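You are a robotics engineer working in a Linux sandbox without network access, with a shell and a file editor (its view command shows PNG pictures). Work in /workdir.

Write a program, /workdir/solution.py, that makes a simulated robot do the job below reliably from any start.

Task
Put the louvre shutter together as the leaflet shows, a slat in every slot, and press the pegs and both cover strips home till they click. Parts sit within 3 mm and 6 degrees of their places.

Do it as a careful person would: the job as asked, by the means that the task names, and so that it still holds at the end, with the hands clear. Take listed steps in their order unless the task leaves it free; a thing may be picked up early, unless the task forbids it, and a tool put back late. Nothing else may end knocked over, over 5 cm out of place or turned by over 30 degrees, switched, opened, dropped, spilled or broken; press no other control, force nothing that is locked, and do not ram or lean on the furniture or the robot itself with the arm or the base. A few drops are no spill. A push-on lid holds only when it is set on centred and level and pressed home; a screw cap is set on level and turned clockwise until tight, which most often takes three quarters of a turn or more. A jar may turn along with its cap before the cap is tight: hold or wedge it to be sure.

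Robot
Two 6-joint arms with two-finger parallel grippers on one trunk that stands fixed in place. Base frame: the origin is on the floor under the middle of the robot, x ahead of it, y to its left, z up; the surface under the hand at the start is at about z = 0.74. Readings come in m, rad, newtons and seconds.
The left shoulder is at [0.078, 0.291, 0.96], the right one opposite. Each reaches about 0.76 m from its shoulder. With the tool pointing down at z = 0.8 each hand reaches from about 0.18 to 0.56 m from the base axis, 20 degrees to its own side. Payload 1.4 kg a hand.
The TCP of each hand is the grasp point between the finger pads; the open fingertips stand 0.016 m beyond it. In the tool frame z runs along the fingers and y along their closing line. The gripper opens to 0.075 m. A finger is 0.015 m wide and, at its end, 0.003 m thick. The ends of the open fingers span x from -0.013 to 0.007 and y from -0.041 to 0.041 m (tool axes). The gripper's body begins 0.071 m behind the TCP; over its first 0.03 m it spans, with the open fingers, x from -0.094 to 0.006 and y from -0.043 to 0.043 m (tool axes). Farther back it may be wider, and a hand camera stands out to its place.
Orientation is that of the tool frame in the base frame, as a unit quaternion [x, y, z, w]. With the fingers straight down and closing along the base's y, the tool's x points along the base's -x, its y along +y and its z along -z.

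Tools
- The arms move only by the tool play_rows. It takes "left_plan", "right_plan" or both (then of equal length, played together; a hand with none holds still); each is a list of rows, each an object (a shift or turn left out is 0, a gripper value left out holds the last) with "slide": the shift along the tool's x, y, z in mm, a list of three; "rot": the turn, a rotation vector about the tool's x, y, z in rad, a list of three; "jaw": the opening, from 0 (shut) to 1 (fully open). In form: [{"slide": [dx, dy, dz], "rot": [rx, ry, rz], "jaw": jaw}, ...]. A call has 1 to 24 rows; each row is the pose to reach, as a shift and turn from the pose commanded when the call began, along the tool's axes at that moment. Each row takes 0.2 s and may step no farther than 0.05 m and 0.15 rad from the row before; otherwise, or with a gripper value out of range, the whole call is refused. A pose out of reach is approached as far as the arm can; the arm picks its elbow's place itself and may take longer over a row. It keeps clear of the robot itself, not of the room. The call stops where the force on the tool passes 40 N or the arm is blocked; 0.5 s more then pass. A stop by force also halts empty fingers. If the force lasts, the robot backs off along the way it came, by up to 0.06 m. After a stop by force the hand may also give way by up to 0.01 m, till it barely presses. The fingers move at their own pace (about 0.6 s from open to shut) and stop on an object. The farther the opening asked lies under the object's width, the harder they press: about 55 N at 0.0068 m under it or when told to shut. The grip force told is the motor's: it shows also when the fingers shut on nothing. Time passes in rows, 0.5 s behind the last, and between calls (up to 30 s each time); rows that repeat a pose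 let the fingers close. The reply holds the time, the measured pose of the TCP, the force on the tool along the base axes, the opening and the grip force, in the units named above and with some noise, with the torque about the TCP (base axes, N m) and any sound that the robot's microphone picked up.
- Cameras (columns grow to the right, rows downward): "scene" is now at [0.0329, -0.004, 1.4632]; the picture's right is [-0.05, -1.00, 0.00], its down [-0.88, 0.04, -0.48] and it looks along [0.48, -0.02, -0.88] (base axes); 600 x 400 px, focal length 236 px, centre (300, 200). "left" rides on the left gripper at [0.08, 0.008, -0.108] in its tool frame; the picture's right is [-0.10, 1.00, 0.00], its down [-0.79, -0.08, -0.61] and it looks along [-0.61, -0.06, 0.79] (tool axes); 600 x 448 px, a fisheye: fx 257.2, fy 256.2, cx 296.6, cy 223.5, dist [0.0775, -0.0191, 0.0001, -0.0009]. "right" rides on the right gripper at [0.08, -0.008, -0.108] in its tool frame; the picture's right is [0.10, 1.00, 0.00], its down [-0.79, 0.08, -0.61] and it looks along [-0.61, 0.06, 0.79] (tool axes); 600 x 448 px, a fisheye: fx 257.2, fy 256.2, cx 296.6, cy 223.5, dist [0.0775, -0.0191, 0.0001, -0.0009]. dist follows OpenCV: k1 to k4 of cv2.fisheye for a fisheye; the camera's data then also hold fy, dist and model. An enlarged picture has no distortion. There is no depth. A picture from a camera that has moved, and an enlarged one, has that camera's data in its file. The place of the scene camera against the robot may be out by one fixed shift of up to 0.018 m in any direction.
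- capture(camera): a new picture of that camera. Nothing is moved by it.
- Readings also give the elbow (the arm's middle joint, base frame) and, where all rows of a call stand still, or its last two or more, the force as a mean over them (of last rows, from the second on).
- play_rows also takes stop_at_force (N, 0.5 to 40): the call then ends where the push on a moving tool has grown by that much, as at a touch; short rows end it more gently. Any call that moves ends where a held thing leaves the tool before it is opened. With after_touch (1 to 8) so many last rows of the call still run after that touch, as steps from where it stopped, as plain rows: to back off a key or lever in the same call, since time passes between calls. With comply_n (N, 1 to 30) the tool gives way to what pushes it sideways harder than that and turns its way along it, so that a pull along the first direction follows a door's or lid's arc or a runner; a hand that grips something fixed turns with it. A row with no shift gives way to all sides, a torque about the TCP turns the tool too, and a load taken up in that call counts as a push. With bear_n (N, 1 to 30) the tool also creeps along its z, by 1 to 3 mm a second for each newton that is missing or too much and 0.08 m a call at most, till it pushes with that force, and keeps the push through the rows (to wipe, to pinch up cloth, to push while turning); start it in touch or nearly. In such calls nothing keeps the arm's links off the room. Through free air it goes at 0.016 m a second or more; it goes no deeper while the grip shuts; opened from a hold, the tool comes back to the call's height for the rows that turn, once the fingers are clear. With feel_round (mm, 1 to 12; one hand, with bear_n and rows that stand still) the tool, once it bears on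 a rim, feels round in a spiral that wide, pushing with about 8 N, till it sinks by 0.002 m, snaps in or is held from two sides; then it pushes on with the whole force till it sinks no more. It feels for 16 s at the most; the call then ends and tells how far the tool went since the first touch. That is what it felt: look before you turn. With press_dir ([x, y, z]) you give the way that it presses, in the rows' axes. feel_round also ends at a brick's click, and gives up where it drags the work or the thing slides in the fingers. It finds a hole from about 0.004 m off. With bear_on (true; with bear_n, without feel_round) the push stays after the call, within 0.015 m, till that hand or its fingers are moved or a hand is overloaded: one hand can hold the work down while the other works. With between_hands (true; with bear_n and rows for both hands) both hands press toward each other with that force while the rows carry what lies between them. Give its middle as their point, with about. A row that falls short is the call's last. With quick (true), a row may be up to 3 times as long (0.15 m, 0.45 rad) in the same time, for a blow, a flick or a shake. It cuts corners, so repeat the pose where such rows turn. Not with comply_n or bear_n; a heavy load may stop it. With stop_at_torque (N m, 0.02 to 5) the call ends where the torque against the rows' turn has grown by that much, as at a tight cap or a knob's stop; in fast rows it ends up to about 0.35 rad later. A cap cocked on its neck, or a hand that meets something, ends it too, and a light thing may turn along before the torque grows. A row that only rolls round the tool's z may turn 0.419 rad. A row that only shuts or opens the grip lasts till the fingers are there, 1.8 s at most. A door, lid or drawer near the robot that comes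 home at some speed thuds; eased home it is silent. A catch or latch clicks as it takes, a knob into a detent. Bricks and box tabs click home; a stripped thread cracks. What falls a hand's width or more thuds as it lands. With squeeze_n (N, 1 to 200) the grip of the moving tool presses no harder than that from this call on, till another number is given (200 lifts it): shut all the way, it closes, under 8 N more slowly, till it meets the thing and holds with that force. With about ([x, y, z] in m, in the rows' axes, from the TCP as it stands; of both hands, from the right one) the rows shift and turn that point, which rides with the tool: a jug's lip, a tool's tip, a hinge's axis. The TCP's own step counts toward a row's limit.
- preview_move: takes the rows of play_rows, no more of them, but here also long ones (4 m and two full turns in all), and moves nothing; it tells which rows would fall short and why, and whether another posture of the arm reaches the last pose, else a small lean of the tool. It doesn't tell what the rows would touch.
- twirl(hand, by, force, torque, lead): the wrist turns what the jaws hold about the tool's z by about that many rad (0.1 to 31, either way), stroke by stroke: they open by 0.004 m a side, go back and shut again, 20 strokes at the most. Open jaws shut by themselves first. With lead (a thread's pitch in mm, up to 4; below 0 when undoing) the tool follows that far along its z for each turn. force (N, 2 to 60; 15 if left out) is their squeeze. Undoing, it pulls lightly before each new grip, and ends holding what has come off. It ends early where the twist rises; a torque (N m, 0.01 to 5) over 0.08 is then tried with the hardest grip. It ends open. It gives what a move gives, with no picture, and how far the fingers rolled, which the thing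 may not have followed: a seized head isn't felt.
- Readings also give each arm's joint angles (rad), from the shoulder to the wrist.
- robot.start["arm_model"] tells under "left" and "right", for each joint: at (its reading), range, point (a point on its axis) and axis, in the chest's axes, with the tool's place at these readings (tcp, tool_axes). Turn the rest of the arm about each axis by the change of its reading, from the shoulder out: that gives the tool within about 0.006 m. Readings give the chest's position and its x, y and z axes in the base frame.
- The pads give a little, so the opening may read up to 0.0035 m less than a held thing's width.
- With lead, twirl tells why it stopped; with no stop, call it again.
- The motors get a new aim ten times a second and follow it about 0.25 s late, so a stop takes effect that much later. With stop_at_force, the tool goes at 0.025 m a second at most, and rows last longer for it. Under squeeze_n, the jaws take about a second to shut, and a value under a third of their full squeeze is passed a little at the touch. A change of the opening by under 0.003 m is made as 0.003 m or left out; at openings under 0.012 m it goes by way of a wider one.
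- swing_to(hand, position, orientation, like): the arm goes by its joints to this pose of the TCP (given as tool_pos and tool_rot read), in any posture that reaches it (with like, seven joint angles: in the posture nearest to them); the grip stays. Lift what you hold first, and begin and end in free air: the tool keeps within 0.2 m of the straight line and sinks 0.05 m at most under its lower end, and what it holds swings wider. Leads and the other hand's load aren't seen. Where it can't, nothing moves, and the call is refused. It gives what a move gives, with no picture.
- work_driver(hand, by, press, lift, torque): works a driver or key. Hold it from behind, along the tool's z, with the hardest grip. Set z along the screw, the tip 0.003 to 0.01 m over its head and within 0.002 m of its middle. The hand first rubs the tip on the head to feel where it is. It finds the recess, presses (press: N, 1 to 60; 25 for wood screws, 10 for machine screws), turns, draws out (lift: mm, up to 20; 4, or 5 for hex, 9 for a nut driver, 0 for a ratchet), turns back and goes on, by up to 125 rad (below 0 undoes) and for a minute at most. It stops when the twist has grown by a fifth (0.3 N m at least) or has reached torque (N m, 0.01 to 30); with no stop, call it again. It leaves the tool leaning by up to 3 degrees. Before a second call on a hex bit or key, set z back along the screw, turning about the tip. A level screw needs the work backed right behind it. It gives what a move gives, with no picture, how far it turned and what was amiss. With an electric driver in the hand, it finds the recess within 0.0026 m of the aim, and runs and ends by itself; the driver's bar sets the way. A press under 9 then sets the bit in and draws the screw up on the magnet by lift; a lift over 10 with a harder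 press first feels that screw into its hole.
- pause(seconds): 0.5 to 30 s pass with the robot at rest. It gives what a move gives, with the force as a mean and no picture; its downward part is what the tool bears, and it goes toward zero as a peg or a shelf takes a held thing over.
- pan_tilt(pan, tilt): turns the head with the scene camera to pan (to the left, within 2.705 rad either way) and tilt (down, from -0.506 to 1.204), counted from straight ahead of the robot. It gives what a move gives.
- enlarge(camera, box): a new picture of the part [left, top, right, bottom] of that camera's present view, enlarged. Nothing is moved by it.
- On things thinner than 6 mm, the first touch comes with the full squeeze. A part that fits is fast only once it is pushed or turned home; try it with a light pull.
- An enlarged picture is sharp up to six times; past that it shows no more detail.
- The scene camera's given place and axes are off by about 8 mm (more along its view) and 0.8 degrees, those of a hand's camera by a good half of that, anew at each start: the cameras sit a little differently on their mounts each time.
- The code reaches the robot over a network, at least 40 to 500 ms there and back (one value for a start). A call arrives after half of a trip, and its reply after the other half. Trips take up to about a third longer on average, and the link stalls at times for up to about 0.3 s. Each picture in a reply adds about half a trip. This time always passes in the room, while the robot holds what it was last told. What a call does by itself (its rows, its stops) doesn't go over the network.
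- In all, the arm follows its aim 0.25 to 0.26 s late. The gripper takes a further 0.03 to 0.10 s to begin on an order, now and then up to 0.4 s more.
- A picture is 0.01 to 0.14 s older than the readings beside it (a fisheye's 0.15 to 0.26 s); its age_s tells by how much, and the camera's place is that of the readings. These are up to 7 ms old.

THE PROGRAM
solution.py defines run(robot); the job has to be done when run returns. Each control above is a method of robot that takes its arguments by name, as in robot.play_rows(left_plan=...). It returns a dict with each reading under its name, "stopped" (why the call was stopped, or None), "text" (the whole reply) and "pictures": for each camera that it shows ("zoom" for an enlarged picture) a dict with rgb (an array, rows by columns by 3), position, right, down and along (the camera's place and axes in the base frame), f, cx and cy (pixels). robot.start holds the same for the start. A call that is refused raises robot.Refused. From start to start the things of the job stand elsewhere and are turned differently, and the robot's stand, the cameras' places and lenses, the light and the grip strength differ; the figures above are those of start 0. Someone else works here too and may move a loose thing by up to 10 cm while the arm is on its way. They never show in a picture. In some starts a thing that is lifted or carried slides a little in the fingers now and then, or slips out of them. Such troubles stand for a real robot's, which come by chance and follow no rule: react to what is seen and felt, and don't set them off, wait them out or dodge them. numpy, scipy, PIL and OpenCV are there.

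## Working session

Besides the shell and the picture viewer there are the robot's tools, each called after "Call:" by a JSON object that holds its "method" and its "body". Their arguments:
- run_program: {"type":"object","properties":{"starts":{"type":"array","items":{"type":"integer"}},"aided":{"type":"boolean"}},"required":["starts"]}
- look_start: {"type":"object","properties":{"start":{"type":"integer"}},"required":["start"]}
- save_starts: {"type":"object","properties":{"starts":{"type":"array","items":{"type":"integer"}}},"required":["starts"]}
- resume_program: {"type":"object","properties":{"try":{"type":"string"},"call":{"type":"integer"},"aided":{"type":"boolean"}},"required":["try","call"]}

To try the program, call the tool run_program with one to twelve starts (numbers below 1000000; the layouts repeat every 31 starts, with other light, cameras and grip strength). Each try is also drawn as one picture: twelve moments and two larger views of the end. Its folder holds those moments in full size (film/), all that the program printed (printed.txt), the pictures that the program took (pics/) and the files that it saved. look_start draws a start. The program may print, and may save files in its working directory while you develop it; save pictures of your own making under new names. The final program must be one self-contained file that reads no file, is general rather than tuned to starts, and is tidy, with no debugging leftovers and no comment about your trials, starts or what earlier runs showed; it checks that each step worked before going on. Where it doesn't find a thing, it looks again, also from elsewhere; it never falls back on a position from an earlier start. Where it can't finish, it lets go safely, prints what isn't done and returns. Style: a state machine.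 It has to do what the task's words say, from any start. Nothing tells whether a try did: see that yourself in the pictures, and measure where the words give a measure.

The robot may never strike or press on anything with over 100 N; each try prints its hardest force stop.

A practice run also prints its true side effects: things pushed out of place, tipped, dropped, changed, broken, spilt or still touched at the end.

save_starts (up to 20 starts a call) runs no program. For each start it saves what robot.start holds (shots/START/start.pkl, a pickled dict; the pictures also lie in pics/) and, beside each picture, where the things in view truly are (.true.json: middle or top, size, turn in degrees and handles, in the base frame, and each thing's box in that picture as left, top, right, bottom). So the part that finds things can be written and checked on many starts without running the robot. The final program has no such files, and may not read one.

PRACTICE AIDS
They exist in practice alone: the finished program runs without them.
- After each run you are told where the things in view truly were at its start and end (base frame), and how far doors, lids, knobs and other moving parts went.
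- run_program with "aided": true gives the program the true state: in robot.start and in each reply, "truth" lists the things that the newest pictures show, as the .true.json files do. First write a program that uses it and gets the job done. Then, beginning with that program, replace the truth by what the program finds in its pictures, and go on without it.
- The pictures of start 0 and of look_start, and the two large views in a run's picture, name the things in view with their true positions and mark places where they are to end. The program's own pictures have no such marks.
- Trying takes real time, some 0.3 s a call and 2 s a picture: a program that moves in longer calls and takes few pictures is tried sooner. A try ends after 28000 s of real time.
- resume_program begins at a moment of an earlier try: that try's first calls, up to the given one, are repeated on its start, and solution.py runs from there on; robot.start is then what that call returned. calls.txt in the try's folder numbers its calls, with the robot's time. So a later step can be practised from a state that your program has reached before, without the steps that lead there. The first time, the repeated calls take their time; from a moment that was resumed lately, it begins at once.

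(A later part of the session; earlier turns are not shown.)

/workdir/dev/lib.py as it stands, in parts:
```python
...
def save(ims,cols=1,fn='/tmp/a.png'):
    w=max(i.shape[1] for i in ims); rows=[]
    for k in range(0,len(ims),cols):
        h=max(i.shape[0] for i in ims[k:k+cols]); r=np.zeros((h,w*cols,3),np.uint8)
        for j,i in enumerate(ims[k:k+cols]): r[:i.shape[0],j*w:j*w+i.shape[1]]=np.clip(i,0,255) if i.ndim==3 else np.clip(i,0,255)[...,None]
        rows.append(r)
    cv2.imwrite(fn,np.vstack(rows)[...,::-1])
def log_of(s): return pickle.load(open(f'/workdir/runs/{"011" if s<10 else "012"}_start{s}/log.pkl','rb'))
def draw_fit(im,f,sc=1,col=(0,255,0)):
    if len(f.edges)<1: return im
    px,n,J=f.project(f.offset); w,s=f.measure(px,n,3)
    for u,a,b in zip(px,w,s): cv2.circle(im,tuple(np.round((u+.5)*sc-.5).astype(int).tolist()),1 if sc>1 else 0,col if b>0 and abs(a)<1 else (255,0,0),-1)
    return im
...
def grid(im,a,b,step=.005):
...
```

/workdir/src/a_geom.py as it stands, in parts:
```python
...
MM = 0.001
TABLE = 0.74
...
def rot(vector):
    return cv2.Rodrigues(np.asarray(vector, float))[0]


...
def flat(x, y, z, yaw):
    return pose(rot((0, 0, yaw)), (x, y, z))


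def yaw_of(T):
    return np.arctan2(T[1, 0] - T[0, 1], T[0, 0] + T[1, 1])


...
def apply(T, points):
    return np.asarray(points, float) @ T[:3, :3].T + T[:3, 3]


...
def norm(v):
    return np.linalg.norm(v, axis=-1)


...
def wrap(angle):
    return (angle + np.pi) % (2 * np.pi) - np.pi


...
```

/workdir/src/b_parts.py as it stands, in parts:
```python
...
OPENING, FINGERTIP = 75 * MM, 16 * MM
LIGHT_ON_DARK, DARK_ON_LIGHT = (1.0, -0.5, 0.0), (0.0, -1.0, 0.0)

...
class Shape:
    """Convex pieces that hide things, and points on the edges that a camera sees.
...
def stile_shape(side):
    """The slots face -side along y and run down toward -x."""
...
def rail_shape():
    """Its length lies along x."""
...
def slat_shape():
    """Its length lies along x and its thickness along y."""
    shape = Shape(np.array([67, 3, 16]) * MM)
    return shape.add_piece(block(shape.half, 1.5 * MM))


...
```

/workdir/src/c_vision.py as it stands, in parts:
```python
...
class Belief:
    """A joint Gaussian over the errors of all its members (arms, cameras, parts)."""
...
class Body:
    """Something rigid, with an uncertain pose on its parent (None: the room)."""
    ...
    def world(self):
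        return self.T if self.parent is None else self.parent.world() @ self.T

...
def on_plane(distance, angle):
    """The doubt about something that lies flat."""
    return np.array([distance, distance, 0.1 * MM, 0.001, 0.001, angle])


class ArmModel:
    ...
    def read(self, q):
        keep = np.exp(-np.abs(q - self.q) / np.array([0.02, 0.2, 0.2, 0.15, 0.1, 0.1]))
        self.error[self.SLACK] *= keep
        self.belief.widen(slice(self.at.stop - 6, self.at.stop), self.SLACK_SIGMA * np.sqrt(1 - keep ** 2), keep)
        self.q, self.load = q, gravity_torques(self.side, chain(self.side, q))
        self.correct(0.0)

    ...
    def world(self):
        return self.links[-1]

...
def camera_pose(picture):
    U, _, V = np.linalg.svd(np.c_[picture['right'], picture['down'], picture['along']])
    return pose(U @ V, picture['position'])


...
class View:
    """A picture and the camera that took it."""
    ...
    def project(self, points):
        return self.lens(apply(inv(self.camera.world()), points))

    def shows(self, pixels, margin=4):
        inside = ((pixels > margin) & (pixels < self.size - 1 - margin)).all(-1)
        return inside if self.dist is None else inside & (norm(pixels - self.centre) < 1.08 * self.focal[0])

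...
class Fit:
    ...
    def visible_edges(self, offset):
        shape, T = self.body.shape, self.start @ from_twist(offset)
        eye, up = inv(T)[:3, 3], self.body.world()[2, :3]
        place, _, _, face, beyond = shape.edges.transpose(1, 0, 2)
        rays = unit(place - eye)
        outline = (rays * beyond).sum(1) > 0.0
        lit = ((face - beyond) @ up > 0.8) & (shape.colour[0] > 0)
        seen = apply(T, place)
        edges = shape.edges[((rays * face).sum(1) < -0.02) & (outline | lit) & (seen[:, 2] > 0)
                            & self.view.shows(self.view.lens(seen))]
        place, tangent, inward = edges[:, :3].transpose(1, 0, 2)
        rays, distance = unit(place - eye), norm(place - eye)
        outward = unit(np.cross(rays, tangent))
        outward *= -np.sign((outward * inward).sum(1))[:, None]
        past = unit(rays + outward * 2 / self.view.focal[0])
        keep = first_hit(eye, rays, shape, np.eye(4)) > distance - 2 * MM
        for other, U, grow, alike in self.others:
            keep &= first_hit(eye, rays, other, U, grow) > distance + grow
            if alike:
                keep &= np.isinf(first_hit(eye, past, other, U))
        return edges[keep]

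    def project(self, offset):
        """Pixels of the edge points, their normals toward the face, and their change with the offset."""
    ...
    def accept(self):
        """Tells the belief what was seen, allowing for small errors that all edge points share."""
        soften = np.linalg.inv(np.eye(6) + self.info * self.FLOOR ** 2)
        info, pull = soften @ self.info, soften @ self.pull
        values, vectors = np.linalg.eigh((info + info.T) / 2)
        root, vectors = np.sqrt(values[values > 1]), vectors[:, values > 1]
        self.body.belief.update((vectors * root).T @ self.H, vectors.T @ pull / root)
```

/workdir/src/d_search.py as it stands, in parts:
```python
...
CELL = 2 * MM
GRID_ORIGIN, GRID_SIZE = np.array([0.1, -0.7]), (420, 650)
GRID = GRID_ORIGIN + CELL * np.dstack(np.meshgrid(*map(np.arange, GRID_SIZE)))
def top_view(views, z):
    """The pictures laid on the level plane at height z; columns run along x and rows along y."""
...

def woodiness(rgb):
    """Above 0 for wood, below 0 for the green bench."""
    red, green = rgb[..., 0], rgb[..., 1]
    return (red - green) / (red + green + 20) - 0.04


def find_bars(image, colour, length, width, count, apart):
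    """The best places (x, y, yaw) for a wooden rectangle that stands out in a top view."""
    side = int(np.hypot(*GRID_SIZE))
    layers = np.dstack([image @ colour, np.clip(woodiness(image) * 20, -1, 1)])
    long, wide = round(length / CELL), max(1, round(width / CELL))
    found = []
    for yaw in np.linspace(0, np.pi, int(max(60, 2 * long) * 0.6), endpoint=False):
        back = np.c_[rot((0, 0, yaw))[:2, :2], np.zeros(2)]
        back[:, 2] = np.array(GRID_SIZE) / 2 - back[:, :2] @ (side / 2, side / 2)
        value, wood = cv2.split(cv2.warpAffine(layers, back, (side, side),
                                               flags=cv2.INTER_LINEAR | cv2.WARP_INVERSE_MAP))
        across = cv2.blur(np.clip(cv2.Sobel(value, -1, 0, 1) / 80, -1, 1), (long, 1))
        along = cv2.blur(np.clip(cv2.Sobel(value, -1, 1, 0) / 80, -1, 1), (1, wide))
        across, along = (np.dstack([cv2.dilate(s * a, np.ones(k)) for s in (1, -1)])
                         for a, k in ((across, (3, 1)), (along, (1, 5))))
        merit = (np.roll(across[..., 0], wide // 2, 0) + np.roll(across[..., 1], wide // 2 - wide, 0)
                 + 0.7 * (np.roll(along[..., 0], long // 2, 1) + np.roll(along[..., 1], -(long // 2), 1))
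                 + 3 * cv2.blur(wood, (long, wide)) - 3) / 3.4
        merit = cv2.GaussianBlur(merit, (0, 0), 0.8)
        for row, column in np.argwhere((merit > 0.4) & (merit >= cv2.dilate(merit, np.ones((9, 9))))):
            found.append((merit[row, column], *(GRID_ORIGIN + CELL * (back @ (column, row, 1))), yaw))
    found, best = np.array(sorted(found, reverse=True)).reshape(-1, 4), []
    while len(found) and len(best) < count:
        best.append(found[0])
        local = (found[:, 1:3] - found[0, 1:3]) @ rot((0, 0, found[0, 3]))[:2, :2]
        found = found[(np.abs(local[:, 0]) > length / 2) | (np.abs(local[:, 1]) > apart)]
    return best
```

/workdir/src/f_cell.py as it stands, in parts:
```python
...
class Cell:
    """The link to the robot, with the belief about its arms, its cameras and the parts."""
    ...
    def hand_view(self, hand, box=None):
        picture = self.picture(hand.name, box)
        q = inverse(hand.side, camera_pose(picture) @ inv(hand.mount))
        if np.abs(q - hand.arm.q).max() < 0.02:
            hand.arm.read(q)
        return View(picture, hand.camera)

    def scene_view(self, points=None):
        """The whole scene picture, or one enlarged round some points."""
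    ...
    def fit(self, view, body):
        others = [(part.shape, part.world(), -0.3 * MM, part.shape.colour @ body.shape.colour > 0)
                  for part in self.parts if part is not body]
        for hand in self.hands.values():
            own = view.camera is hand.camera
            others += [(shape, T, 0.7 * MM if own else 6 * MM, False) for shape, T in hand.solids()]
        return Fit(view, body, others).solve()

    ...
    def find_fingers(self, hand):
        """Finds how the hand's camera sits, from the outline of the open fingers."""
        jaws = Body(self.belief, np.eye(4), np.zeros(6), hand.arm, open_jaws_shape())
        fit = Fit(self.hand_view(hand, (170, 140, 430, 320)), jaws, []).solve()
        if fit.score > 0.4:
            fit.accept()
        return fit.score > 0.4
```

```bash
cd /workdir; python3 - <<'EOF'
s=open('src/b_parts.py').read()
s=s.replace("LIGHT_ON_DARK, DARK_ON_LIGHT = (1.0, -0.5, 0.0), (0.0, -1.0, 0.0)","LIGHT_ON_DARK, PALE_ON_DARK, DARK_ON_LIGHT = (1.0, -0.5, 0.0), (0.6, 0.1, 0.0), (0.0, -1.0, 0.0)")
s=s.replace("shape = Shape(np.array([67, 3, 16]) * MM)","shape = Shape(np.array([67, 3, 16]) * MM, PALE_ON_DARK)")
open('src/b_parts.py','w').write(s)
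s=open('src/c_vision.py').read()
s=s.replace("@ up > 0.8)","@ up > 0.6)")
open('src/c_vision.py','w').write(s)
s=open('src/f_cell.py').read()
s=s.replace("""        others = [(part.shape, part.world(), -0.3 * MM, part.shape.colour @ body.shape.colour > 0)
                  for part in self.parts if part is not body]""","""        others = [(part.shape, part.world(), -0.3 * MM,
                   part.shape.colour @ body.shape.colour > 0 and not part.name == body.name == 'slat')
                  for part in self.parts if part is not body]""")
open('src/f_cell.py','w').write(s)
s=open('src/d_search.py').read()
a=s.index('def find_bars')
s=s[:a]+'''def find_bars(image, colour, length, width, count):
    """The best places (merit, x, y, yaw) for a wooden rectangle that stands out in a top view."""
    side = int(np.hypot(*GRID_SIZE))
    value, wood = image @ np.float32(colour), np.clip(woodiness(image) * 20, -1, 1)
    layers = np.dstack([cv2.Sobel(value, -1, 1, 0) / 80, cv2.Sobel(value, -1, 0, 1) / 80, wood])
    long, wide = round(length / CELL), max(1, round(width / CELL))
    found = []
    for yaw in np.linspace(0, np.pi, round(0.6 * long) + 10, endpoint=False):
        back = np.c_[rot((0, 0, yaw))[:2, :2], np.zeros(2)]
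        back[:, 2] = np.array(GRID_SIZE) / 2 - back[:, :2] @ (side / 2, side / 2)
        turned = cv2.warpAffine(cv2.transform(layers, rot((0, 0, -yaw))), back, (side, side),
                                flags=cv2.INTER_LINEAR | cv2.WARP_INVERSE_MAP)
        along, across, wood = cv2.split(np.clip(turned, -1, 1))
        along, across = cv2.blur(along, (1, wide)), cv2.blur(across, (long, 1))
        merit = 3 * cv2.blur(wood, (long, wide)) - 3
        for sign in (1, -1):
            merit += np.roll(cv2.dilate(sign * across, np.ones((3, 1))), sign * wide // 2, 0)
            merit += 0.7 * np.roll(cv2.dilate(sign * along, np.ones((1, 5))), sign * long // 2, 1)
        merit = cv2.GaussianBlur(merit / 3.4, (0, 0), 0.8)
        for row, column in np.argwhere((merit > 0.4) & (merit >= cv2.dilate(merit, np.ones((9, 9))))):
            found.append((merit[row, column], *(GRID_ORIGIN + CELL * (back @ (column, row, 1))), yaw))
    found, best = np.array(sorted(found, reverse=True)).reshape(-1, 4), []
    while len(found) and len(best) < count:
        best.append(found[0])
        local = (found[:, 1:3] - found[0, 1:3]) @ rot((0, 0, found[0, 3]))[:2, :2]
        found = found[(np.abs(local[:, 0]) > length / 2) | (np.abs(local[:, 1]) > max(0.8 * width, 18 * MM))]
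    return best
'''
open('src/d_search.py','w').write(s)
EOF
cat > dev/t7.py <<'EOF'
exec(open('/workdir/dev/lib.py').read())
class R: pass
def setup(s):
    L=log_of(s); r=R(); r.start=pickle.load(open(f'/workdir/shots/{s}/start.pkl','rb')); c=Cell(r)
    cur=[0]
    def pic(cam,box=None): return L[cur[0]]['pic']
    c.picture=pic
    def at(i):
        cur[0]=i
        for h in c.hands.values(): h.read(L[i]['r'])
    return L,c,at
def survey(L,c,at,txt):
    at(0); c.scene_view(); V=[View(L[i]['pic'],c.head) for i in (1,2)]
    def best(b):
        return max(V,key=lambda v:v.shows(v.project(apply(b.world(),b.shape.vertices))).mean())
    im=top_view(V+[c.overview],.772)
    for name,shapes,l,n in (('rail',[rail_shape()],.12,2),('stile',[stile_shape(1),stile_shape(-1)],.31,2)):
        for m,x,y,yaw in find_bars(im,LIGHT_ON_DARK,l,.036,n):
            b=Body(c.belief,flat(x,y,.756,yaw),on_plane(.004,.03),shape=shapes[0],name=name); res=[]
            for k,sh in enumerate(shapes):
                for fl in range(len(shapes)):
                    b.shape=sh; b.T=flat(x,y,.756,yaw+np.pi*fl); f=c.fit(best(b),b); res.append((f.score,k,b.T,f))
            res.sort(key=lambda r:-r[0]); sc,k,b.T,f=res[0]; b.shape=shapes[k]; txt.append(f'{name}{k} '+'/'.join(f'{r[0]:.2f}' for r in res[:2]))
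            if sc>.35: f.accept(); c.parts.append(b)
    F=find_bars(top_view(V,.784),PALE_ON_DARK,.134,.006,9)
    sh=slat_shape(); S=[Body(c.belief,flat(x,y,.768,yaw),on_plane(.004,.04),shape=sh,name='slat') for m,x,y,yaw in F]; c.parts+=S; o=[]
    for b in S:
        f=c.fit(V[0],b); o.append(f.score); f.accept()
    txt.append(f'slats {min(f[0] for f in F):.2f} fit {min(o):.2f}-{max(o):.2f}')
    return V
def errors(c,L):
    tr=[t for l in L[:3] for t in l['truth']]; P=np.array([b.world()[:3,3] for b in c.parts]); T=np.array([t['centre'] for t in tr])
    j=norm(P[:,None]-T[None]).argmin(1); Q=T[j]; A,_=cv2.estimateAffinePartial2D(P[:,:2],Q[:,:2],method=cv2.LMEDS)
    sc=np.hypot(*A[0,:2]); e=norm(P[:,:2]@A[:,:2].T+A[:,2]-Q[:,:2])
    yaws=[int(np.degrees(wrap(yaw_of(b.world())-np.radians(tr[k]['yaw'])))) for b,k in zip(c.parts,j) if b.name=='stile']
    return f'scale {sc:.3f} err {np.median(e)*1e3:.1f}/{e.max()*1e3:.1f} {yaws}'
if __name__=='__main__':
  ims=[]
  for s in map(int,sys.argv[1:]):
    t=time.time(); L,c,at=setup(s); txt=[str(s)]; V=survey(L,c,at,txt); txt.append(errors(c,L)); txt.append(f'{time.time()-t:.0f}s\n   ')
    for h,i in ((c.left,4),(c.right,8)):
        at(i); txt.append(str(c.find_fingers(h))[0])
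        for k in (1,2):
            at(i+k); v=c.hand_view(h); im=L[i+k]['pic']['rgb'].copy(); o=[]
            F=[c.fit(v,b) for b in c.parts[:4]]; order=sorted(F,key=lambda f:-f.score*np.sqrt(f.count))
            for b in [f.body for f in order]+c.parts[4:]:
                f=c.fit(v,b)
                if f.count>20: o.append(f'{f.score:.2f}'[1:]); draw_fit(im,f)
                if f.score>.45 and f.count>20: f.accept()
            txt.append('['+' '.join(o[:6])+']'); ims.append(im)
    txt.append(errors(c,L)); print(' '.join(txt))
  save(ims[:9],3)
EOF
python3 dev/t7.py 0 1 2 3 4 5 6 7 8 9 10 11 12 13 14 15 16 17 18 19
```

```text
Traceback (most recent call last):
  File "/workdir/dev/t7.py", line 40, in <module>
    t=time.time(); L,c,at=setup(s); txt=[str(s)]; V=survey(L,c,at,txt); txt.append(errors(c,L)); txt.append(f'{time.time()-t:.0f}s\n   ')
                                                                                   ~~~~~~^^^^^
  File "/workdir/dev/t7.py", line 33, in errors
    j=norm(P[:,None]-T[None]).argmin(1); Q=T[j]; A,_=cv2.estimateAffinePartial2D(P[:,:2],Q[:,:2],method=cv2.LMEDS)
                                                     ~~~~~~~~~~~~~~~~~~~~~~~~~~~^^^^^^^^^^^^^^^^^^^^^^^^^^^^^^^^^^
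cv2.error: OpenCV(4.12.0) /io/opencv/modules/calib3d/src/ptsetreg.cpp:1108: error: (-215:Assertion failed) count >= 0 && to.checkVector(2) == count in function 'estimateAffinePartial2D'
```

View /tmp/a.png

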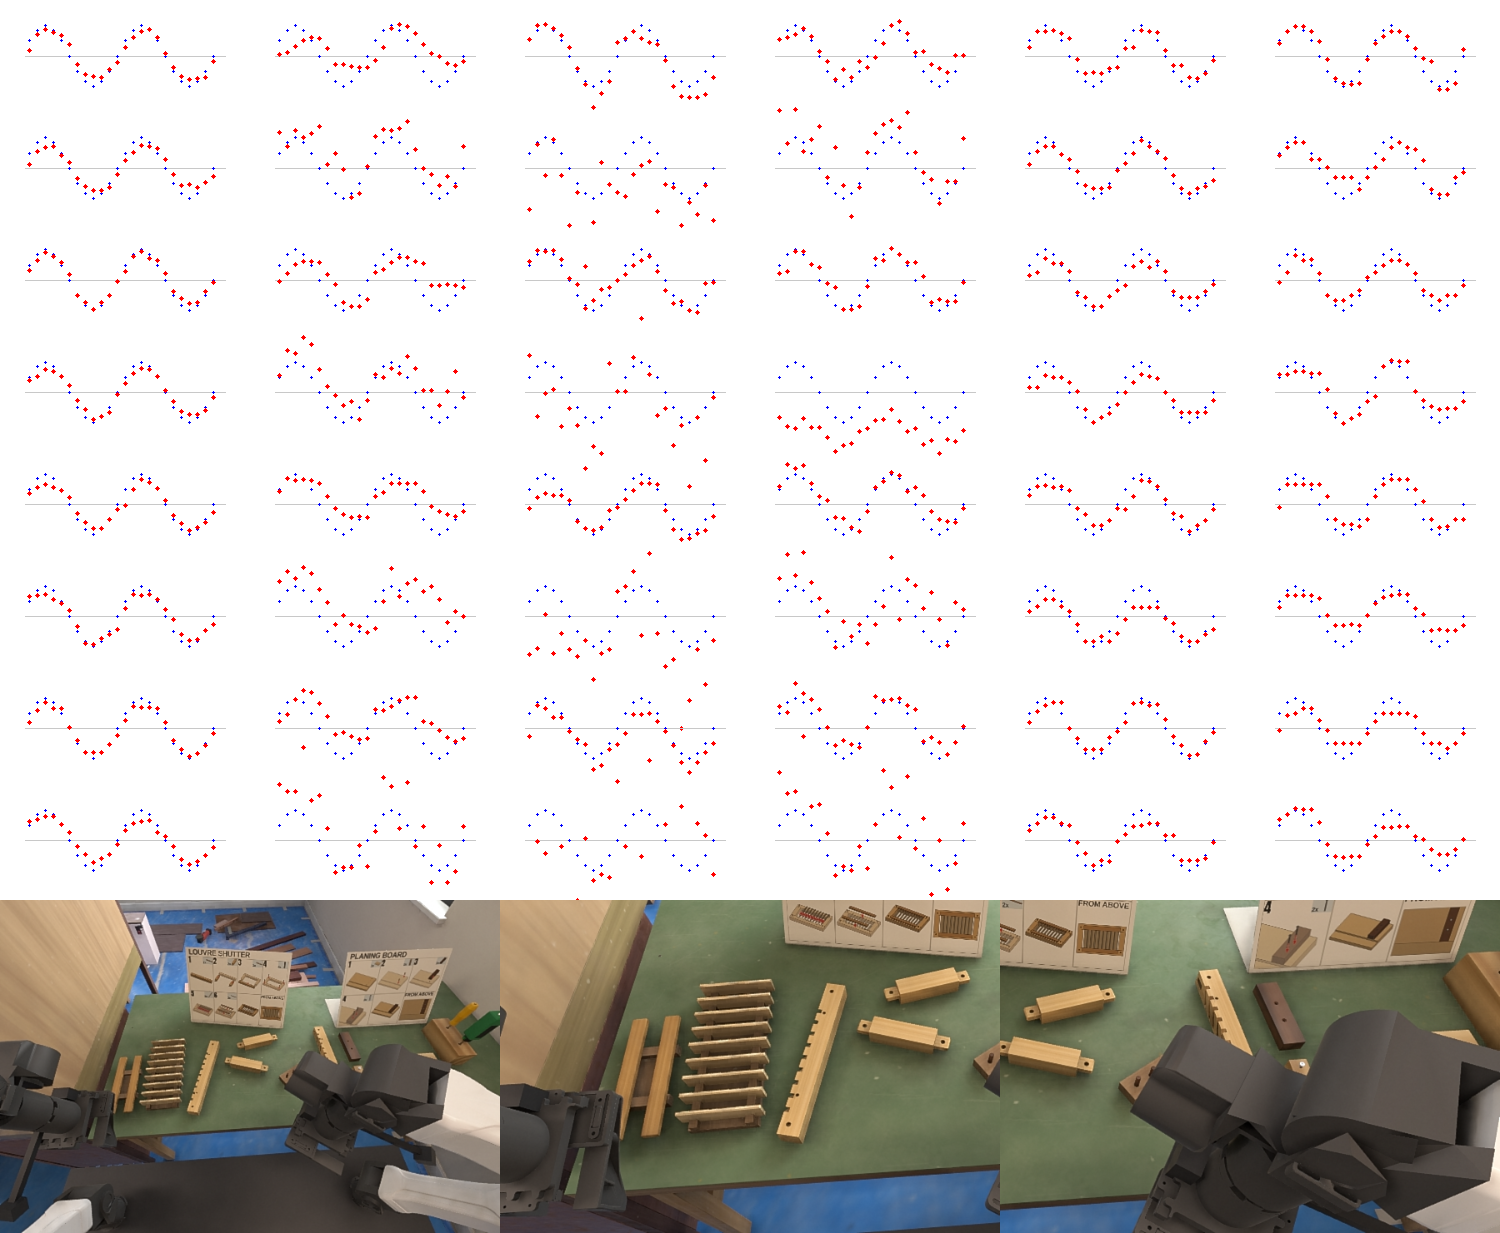

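```bash
cd /workdir; sed -i 's/cv2.estimateAffinePartial2D(P\[:,:2\],Q\[:,:2\],/cv2.estimateAffinePartial2D(np.float32(P[:,:2]),np.float32(Q[:,:2]),/' dev/t7.py; python3 dev/t7.py 0 1 2 3 4 5 6 7 8 9 10 11 12 13 14 15 16 17 18 19
```

```text
0 rail0 0.75 rail0 0.92 stile0 0.92/0.90 stile1 0.90/0.89 slats 0.92 fit 0.79-0.89 scale 1.003 err 0.6/0.9 [0, 0] 12s
    T [.82 .71 .79 .76 .83 .72] [.86 .93 .72 .80 .85 .82] T [.91 .92 .83 .68 .80 .79] [.91 .89 .82 .92] scale 1.003 err 0.5/0.9 [0, 0]Traceback (most recent call last):
  File "/workdir/dev/t7.py", line 40, in <module>
    t=time.time(); L,c,at=setup(s); txt=[str(s)]; V=survey(L,c,at,txt); txt.append(errors(c,L)); txt.append(f'{time.time()-t:.0f}s\n   ')
                                                    ~~~~~~^^^^^^^^^^^^
  File "/workdir/dev/t7.py", line 28, in survey
    f=c.fit(V[0],b); o.append(f.score); f.accept()
                                        ~~~~~~~~^^
  File "/workdir/src/c_vision.py", line 290, in accept
    info, pull = soften @ self.info, soften @ self.pull
                                              ^^^^^^^^^
AttributeError: 'Fit' object has no attribute 'pull'
```

```bash
cd /workdir; sed -i 's/o.append(f.score); f.accept()/o.append(f.score); f.score>.3 and f.accept()/' dev/t7.py; python3 dev/t7.py 1 2 3 4 5 6 7 8 9 10 11 12 13 14 15 16 17 18 19 | cut -c1-170
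```

```text
1 rail0 0.86 rail0 0.90 stile0 0.95/0.93 stile0 0.84/0.83 slats 0.78 fit 0.00-0.87 scale 1.003 err 0.5/24.4 [0, -179] 12s
    T [.86 .52 .60 .43 .87 .62] [.90 .67 .50 .84 .79 .80] T [.83 .88 .86 .87 .20 .78] [.92 .91 .81 .71 .77 .68] scale 1.004 err 0.5/25.8 [0, -179]
2 rail0 0.94 rail0 0.94 stile0 0.92/0.91 stile1 0.92/0.91 slats 0.78 fit 0.80-0.89 scale 1.005 err 0.6/3.7 [0, 0] 11s
    T [.87 .80 .61 .82 .88 .83] [.91 .88 .64 .53 .85 .83] T [.94 .85 .95 .90 .66 .71] [.86 .87 .96 .90 .75] scale 1.010 err 0.5/6.9 [0, 0]
3 rail0 0.94 rail0 0.90 stile0 0.92/0.90 stile1 0.86/0.85 slats 0.73 fit 0.31-0.88 scale 1.012 err 7.8/48.4 [0, 0] 12s
    T [.86 .70 .63 .81 .90 .84] [.91 .85 .80 .86 .90 .56] T [.93 .86 .87 .89 .56 .50] [.81 .96 .88 .92 .93 .10] scale 1.002 err 7.6/18.2 [0, 0]
4 rail0 0.86 rail0 0.85 stile0 0.73/0.72 stile1 0.74/0.72 slats 0.78 fit 0.71-0.82 scale 0.998 err 0.5/39.2 [0, -1] 10s
    T [.80 .82 .66 .87 .88 .87] [.91 .86 .89 .89 .63 .86] T [.84 .76 .83 .82 .70 .61] [.92 .93 .75 .81] scale 0.999 err 0.4/36.7 [0, -1]
5 rail0 0.84 rail0 0.88 stile0 0.93/0.91 stile1 0.91/0.89 slats 0.64 fit 0.00-0.91 scale 1.001 err 0.7/57.3 [0, 0] 9s
    T [.79 .14 .00 .39 .17 .07] [.51 .12 .17 .20 .25 .19] T [.90 .87 .83 .83 .31 .34] [.91 .85 .87 .90 .35 .47] scale 1.002 err 0.7/68.9 [0, 0]
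6 rail0 0.96 rail0 0.88 stile1 0.87/0.86 stile0 0.95/0.93 slats 0.75 fit 0.00-0.83 scale 0.994 err 0.5/21.2 [0, 0] 10s
    T [.89 .70 .79 .53 .88 .68] [.92 .84 .89 .81 .77 .86] T [.92 .91 .85 .80 .80 .72] [.87 .81 .89 .71] scale 1.001 err 0.4/19.3 [0, 0]
7 rail0 0.91 rail0 0.87 stile0 0.92/0.90 stile1 0.88/0.85 slats 0.80 fit 0.71-0.85 scale 1.003 err 0.4/0.8 [0, 0] 8s
    T [.93 .78 .68 .80 .84 .88] [.83 .87 .87 .61 .78 .84] T [.94 .87 .87 .87 .73 .67] [.94 .89 .80 .60 .91 .90] scale 1.003 err 0.5/0.6 [0, 0]
8 rail0 0.85 rail0 0.86 stile0 0.93/0.91 stile1 0.84/0.83 slats 0.89 fit 0.80-0.85 scale 1.005 err 0.3/0.6 [0, 0] 9s
    T [.71 .88 .80 .69 .90 .91] [.92 .61 .83 .81 .80 .79] T [.90 .92 .86 .89 .74 .83] [.88 .87 .84 .79 .89] scale 1.003 err 0.3/1.2 [0, 0]
9 rail0 0.91 rail0 0.82 stile0 0.87/0.86 stile1 0.89/0.88 slats 0.72 fit 0.00-0.88 scale 1.006 err 0.2/7.6 [0, 0] 9s
    T [.90 .80 .59 .76 .78 .87] [.94 .88 .85 .87 .92 .91] T [.91 .15 .80 .79 .60 .60] [.78 .78 .88 .89 .68 .69] scale 1.008 err 0.2/9.2 [0, 0]
10 rail0 0.87 rail0 0.88 stile1 0.90/0.88 stile0 0.72/0.71 slats 0.74 fit 0.68-0.87 scale 1.005 err 0.4/3.5 [0, 0] 9s
    T [.90 .81 .71 .73 .81 .87] [.94 .79 .86 .91 .89 .80] T [.81 .79 .80 .76 .59 .53] [.85 .74 .85 .76 .61 .81] scale 1.004 err 0.4/3.8 [0, 0]
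11 rail0 0.94 rail0 0.86 stile1 0.91/0.89 stile0 0.96/0.94 slats 0.71 fit 0.00-0.88 scale 1.002 err 0.5/34.2 [0, 0] 9s
    T [.91 .48 .91 .69 .77 .60] [.87 .72 .77 .82 .75 .80] T [.84 .18 .34 .47 .21 .61] [.83 .82 .45 .42 .64 .27] scale 1.002 err 0.5/33.9 [0, 0]
12 rail0 0.87 rail0 0.86 stile1 0.92/0.91 stile0 0.94/0.93 slats 0.71 fit 0.37-0.96 scale 1.005 err 0.8/21.1 [0, 0] 8s
    T [.82 .65 .69 .73 .83 .43] [.87 .74 .57 .58 .89 .80] T [.86 .80 .78 .85 .50 .58] [.78 .84 .83 .81 .54 .67] scale 1.006 err 0.8/21.1 [0, 0]
13 rail0 0.96 rail0 0.96 stile0 0.96/0.94 slats 0.57 fit 0.00-0.98 scale 1.036 err 10.2/88.0 [0] 10s
    T [.89 .59 .74 .46 .32 .60] [.87 .79 .79 .82 .80 .75] T [.91 .91 .81 .09 .32 .19] [.90 .92 .93 .49 .30 .66] scale 1.036 err 10.2/87.5 [0]
14 rail0 0.94 rail0 0.96 stile0 0.95/0.93 stile1 0.89/0.87 slats 0.74 fit 0.75-0.91 scale 0.997 err 13.0/25.3 [0, 0] 10s
    T [.91 .86 .83 .58 .53 .75] [.94 .93 .89 .83 .78 .74] T [.83 .58 .85 .86 .68 .75] [.85 .90 .86 .73 .61 .72] scale 0.997 err 13.1/25.3 [0, 0]
15 rail0 0.83 rail0 0.84 stile1 0.82/0.81 stile0 0.92/0.90 slats 0.75 fit 0.28-0.85 scale 1.001 err 0.8/23.6 [0, -1] 9s
    T [.86 .70 .67 .86 .84 .81] [.87 .87 .81 .90 .83 .76] T [.90 .89 .89 .84 .90 .81] [.85 .90 .88 .74 .27] scale 0.999 err 0.6/23.5 [0, -1]
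16 rail0 0.90 rail0 0.95 stile0 0.92/0.90 stile1 0.41/0.41 slats 0.76 fit 0.00-0.89 scale 1.002 err 0.7/171.1 [0, -6] 10s
    T [.83 .83 .49 .87 .88 .55] [.83 .86 .36 .90 .66 .93] T [.95 .91 .92 .58 .78 .76] [.85 .95 .90 .36 .83 .66] scale 1.002 err 0.8/171.5 [0, -6]
17 rail0 0.96 rail0 0.90 stile0 0.84/0.82 stile1 0.82/0.80 slats 0.84 fit 0.75-0.86 scale 1.002 err 0.5/0.9 [0, 0] 9s
    T [.83 .59 .55 .62 .73 .69] [.81 .79 .81 .93 .82 .76] T [.92 .79 .85 .86 .43 .67] [.90 .80 .79 .72 .69 .72] scale 1.004 err 0.4/0.8 [0, 0]
18 rail0 0.82 rail0 0.23 stile1 0.86/0.85 stile0 0.89/0.87 slats 0.73 fit 0.70-0.97 scale 1.007 err 0.8/1.6 [0, 0] 9s
    T [.85 .78 .73 .88 .94 .92] [.88 .91 .88 .90 .94 .77] T [.92 .88 .85 .67 .74 .66] [.89 .79 .90] scale 1.006 err 0.8/1.5 [0, 0]
19 rail0 0.89 rail0 0.89 stile0 0.94/0.92 stile1 0.88/0.86 slats 0.82 fit 0.83-0.91 scale 1.002 err 0.4/32.6 [1, 0] 9s
    T [.93 .75 .68 .74 .56 .66] [.81 .45 .82 .79 .89 .71] T [.90 .85 .82 .76 .85 .80] [.88 .87 .75 .82] scale 1.004 err 0.4/32.8 [1, 0]
```

```bash
cd /workdir; cat > dev/t8.py <<'EOF'
__name__='x'; exec(open('/workdir/dev/t7.py').read())
ims=[]
for s in (3,13,14):
    L=log_of(s); im=L[1]['pic']['rgb']; B=Belief(); v=View(L[1]['pic'],Body(B,camera_pose(L[1]['pic']),[0]*6))
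    t=[t for t in L[1]['truth'] if 'slat' in t['name']]; u=v.project(np.mean([x['centre'] for x in t],0)).astype(int)
    ims.append(cv2.resize(im[max(u[1]-105,0):u[1]+105,max(u[0]-130,0):u[0]+70],None,fx=3,fy=3,interpolation=cv2.INTER_CUBIC))
L=pickle.load(open('runs/005_start0/log.pkl','rb')); print([(i,l['tag'],l['cam']) for i,l in enumerate(L)])
save(ims,3)
EOF
python3 dev/t8.py
```

```text
[(0, 'stileA', 'right'), (1, 'z', 'right'), (2, 'z', 'right'), (3, 'z', 'right'), (4, 'z', 'right'), (5, 'z', 'right'), (6, 'fingers', 'right'), (7, 'stileA_top', 'right'), (8, 'z', 'right'), (9, 'z', 'right'), (10, 'z', 'right'), (11, 'rail', 'right'), (12, 'z', 'right'), (13, 'rail2', 'right'), (14, 'z', 'right'), (15, 'pegs', 'right'), (16, 'z', 'right'), (17, 'rack', 'left'), (18, 'z', 'left'), (19, 'z', 'left'), (20, 'z', 'left'), (21, 'rackside', 'left'), (22, 'z', 'left'), (23, 'scene', 'scene'), (24, 'z', 'scene')]
```

View /tmp/a.png

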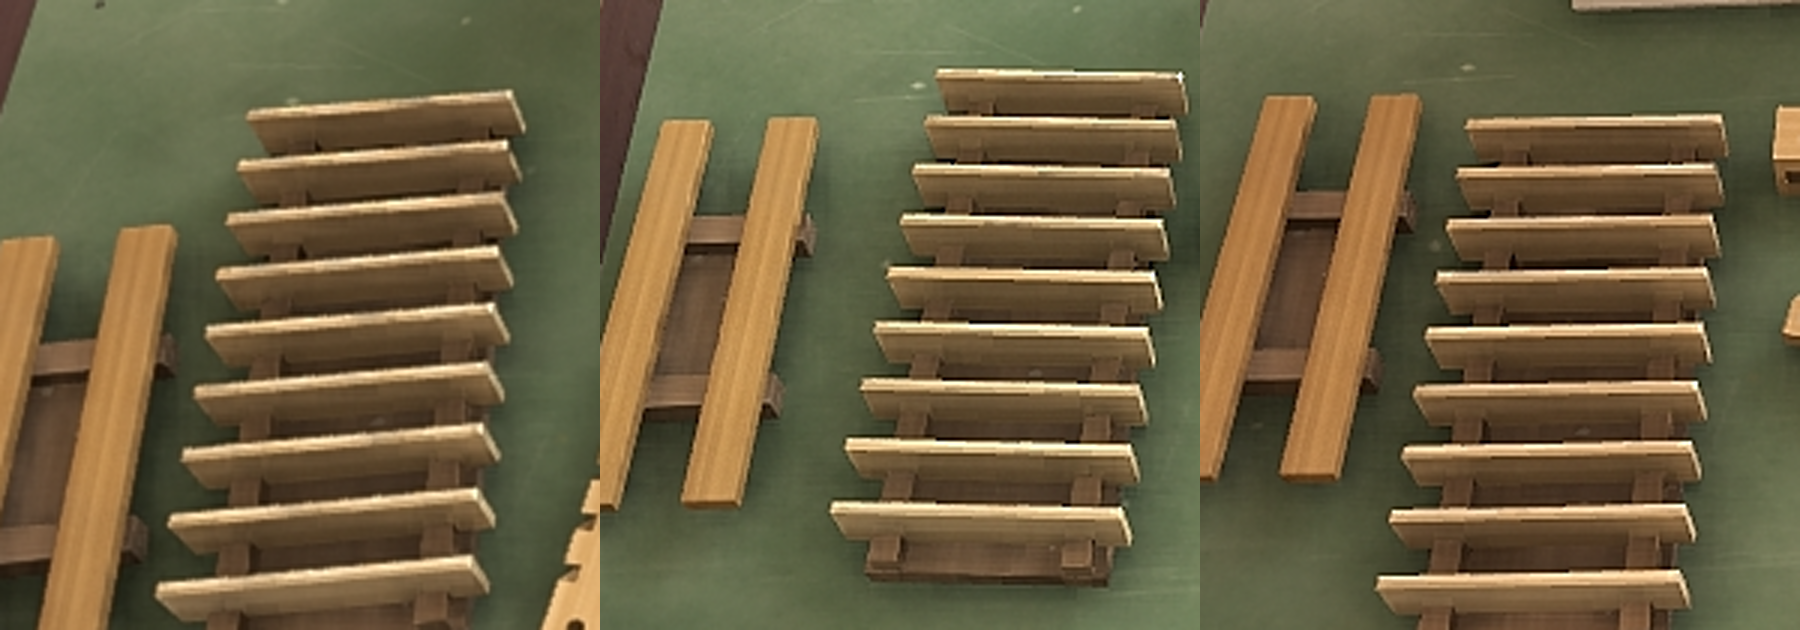

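```bash
cd /workdir; python3 - <<'EOF'
s=open('src/d_search.py').read()
a=s.index('def woodiness'); b=s.index('def find_bars')
s=s[:a]+'''def cells(points):
    """Rows and columns of the grid under points."""
    index = np.clip(np.nan_to_num((points[..., :2] - GRID_ORIGIN) / CELL + 0.5), 0, np.array(GRID_SIZE) - 1).astype(int)
    return index[..., 1], index[..., 0]


def outline(points):
    """The convex outline of points, as a polygon on the grid."""
    return cv2.convexHull(np.int32(np.round((points[:, :2] - GRID_ORIGIN) / CELL)))


def disc(radius):
    size = 2 * round(radius / CELL) + 1
    return cv2.getStructuringElement(cv2.MORPH_ELLIPSE, (size, size))


def woodiness(image):
    """Above 0 for wood, below 0 for the green that covers most of a top view's middle."""
    tint = (image[..., 0] - image[..., 1]) / (image[..., 0] + image[..., 1] + 20)
    middle = (np.abs(GRID - (0.5, -0.12)) < (0.13, 0.25)).all(-1)
    return tint - np.percentile(tint[middle], 30) - 0.055


'''+s[b:]
s=s.replace('''def find_bars(image, colour, length, width, count):
    """The best places (merit, x, y, yaw) for a wooden rectangle that stands out in a top view."""''','''def find_bars(image, colour, length, width, count, row=(0,)):
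    """The best places (merit, x, y, yaw) in a top view for a wooden rectangle, or for a row of them side by side."""''')
s=s.replace("np.clip(woodiness(image) * 20, -1, 1)","np.clip(woodiness(image) * 30, -1, 1)")
s=s.replace("""        merit = cv2.GaussianBlur(merit / 3.4, (0, 0), 0.8)
        for row, column in np.argwhere((merit > 0.4) & (merit >= cv2.dilate(merit, np.ones((9, 9))))):
            found.append((merit[row, column], *(GRID_ORIGIN + CELL * (back @ (column, row, 1))), yaw))""",
"""        merit = cv2.GaussianBlur(sum(np.roll(merit, -round(y / CELL), 0) for y in row) / len(row) / 3.4, (0, 0), 0.8)
        for v, u in np.argwhere((merit > 0.4) & (merit >= cv2.dilate(merit, np.ones((9, 9))))):
            found.append((merit[v, u], *(GRID_ORIGIN + CELL * (back @ (u, v, 1))), yaw))""")
s+='''

class Bench:
    """A map of the bench without the kit: its free top, and what stands on it or beside it."""
    WALL_GAP = 25 * MM

    def __init__(self, views, known):
        image = cv2.GaussianBlur(top_view(views, TABLE), (0, 0), 0.8)
        green = np.uint8((woodiness(image) < 0) & (image[..., 1] > 1.15 * image[..., 2]))
        green = cv2.morphologyEx(cv2.morphologyEx(green, cv2.MORPH_CLOSE, disc(4 * MM)), cv2.MORPH_OPEN, disc(4 * MM))
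        x, y = GRID[..., 0], GRID[..., 1]
        rows = np.abs(y[:, 0] + 0.05) < 0.3
        self.front = np.percentile(np.where(green, x, 9).min(1)[rows], 30)
        columns = (x[0] > self.front + 0.02) & (x[0] < 0.9)
        self.left_edge = np.percentile(np.where(green, y, -9).max(0)[columns], 75)
        eye, hidden = views[0].camera.world()[:3, 3], np.zeros_like(green)
        for points in known:
            cv2.fillConvexPoly(hidden, outline(eye + (points - eye) * ((TABLE - eye[2]) / (points - eye)[:, 2:])), 1)
        on_top = (x > self.front) & (y < self.left_edge)
        other = np.uint8(on_top & ((green | cv2.dilate(hidden, disc(6 * MM))) == 0))
        self.other = cv2.morphologyEx(other, cv2.MORPH_OPEN, disc(6 * MM))
        tall = cv2.dilate(cv2.morphologyEx(self.other, cv2.MORPH_OPEN, disc(0.05)), disc(0.03)) & self.other
        tall = (tall > 0) & (x > 0.55) | (y > self.left_edge + self.WALL_GAP)
        self.to_tall = CELL * cv2.distanceTransform(np.uint8(~tall), cv2.DIST_L2, 5)
        self.off_top = np.uint8(~on_top)
'''
open('src/d_search.py','w').write(s)
EOF
cat > dev/t9.py <<'EOF'
__name__='x'; exec(open('/workdir/dev/t7.py').read())
ims=[]
for s in range(20):
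    L,c,at=setup(s); at(0); c.scene_view(); V=[View(L[i]['pic'],c.head) for i in (1,2)]
    F=find_bars(top_view(V,.784),(0,1,0),.134,.006,2,.033*np.arange(-4,5))
    t=np.mean([x['centre'] for x in L[0]['truth'] if 'slat' in x['name']],0)
    G=find_bars(top_view(V,.762),(1,-1,0),.132,.04,1)
    b=Bench(V+[c.overview],[]); print(s,[np.round(f[0],2) for f in F],np.round((F[0][1:3]-t[:2])*1e3),round(b.front,3),round(b.left_edge,3),round(b.left_edge-t[1],3),round(t[0]-b.front,3))
    im=top_view(V+[c.overview],TABLE); im[b.other>0,2]+=80; im[b.to_tall==0,0]+=80; im[b.off_top>0]*=.6
    ims.append(cv2.resize(im.transpose(1,0,2)[::-1,::-1],None,fx=.6,fy=.6,interpolation=cv2.INTER_AREA))
save(ims,4)
EOF
python3 dev/t9.py
```

```text
0 [np.float64(0.94), np.float64(0.7)] [-7. 11.] 0.174 0.464 0.244 0.232
1 [np.float64(0.73), np.float64(0.54)] [-17.  16.] 0.258 0.462 0.273 0.192
2 [np.float64(0.81), np.float64(0.66)] [ -8. -15.] 0.216 0.48 0.236 0.259
3 [np.float64(0.9), np.float64(0.78)] [-9. 12.] 0.256 0.516 0.245 0.252
4 [np.float64(0.82), np.float64(0.67)] [-26.  -3.] 0.292 0.496 0.26 0.207
5 [np.float64(0.72), np.float64(0.58)] [-19.   1.] 0.306 0.5 0.253 0.207
6 [np.float64(0.87), np.float64(0.65)] [ 2. -1.] 0.186 0.45 0.252 0.201
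7 [np.float64(0.96), np.float64(0.79)] [7. 8.] 0.278 0.41 0.247 0.194
8 [np.float64(0.95), np.float64(0.75)] [ 4. 11.] 0.224 0.462 0.256 0.211
9 [np.float64(0.74), np.float64(0.62)] [3. 6.] 0.324 0.456 0.232 0.196
10 [np.float64(0.9), np.float64(0.8)] [-11. -13.] 0.31 0.486 0.21 0.264
11 [np.float64(0.68), np.float64(0.55)] [ -7. -20.] 0.27 0.424 0.218 0.208
12 [np.float64(0.71), np.float64(0.56)] [15.  5.] 0.334 0.506 0.29 0.157
13 [np.float64(0.73), np.float64(0.6)] [ 14. -19.] 0.286 0.378 0.213 0.227
14 [np.float64(0.85), np.float64(0.69)] [-17.   9.] 0.304 0.408 0.245 0.213
15 [np.float64(0.7), np.float64(0.68)] [  0. -13.] 0.321 0.434 0.222 0.234
16 [np.float64(0.81), np.float64(0.71)] [ 8. -5.] 0.326 0.398 0.251 0.219
17 [np.float64(0.89), np.float64(0.64)] [ 5. 23.] 0.186 0.484 0.314 0.206
18 [np.float64(0.64), np.float64(0.58)] [-16. -11.] 0.314 0.48 0.256 0.223
19 [np.float64(0.85), np.float64(0.72)] [ -9. -15.] 0.212 0.436 0.226 0.236
```

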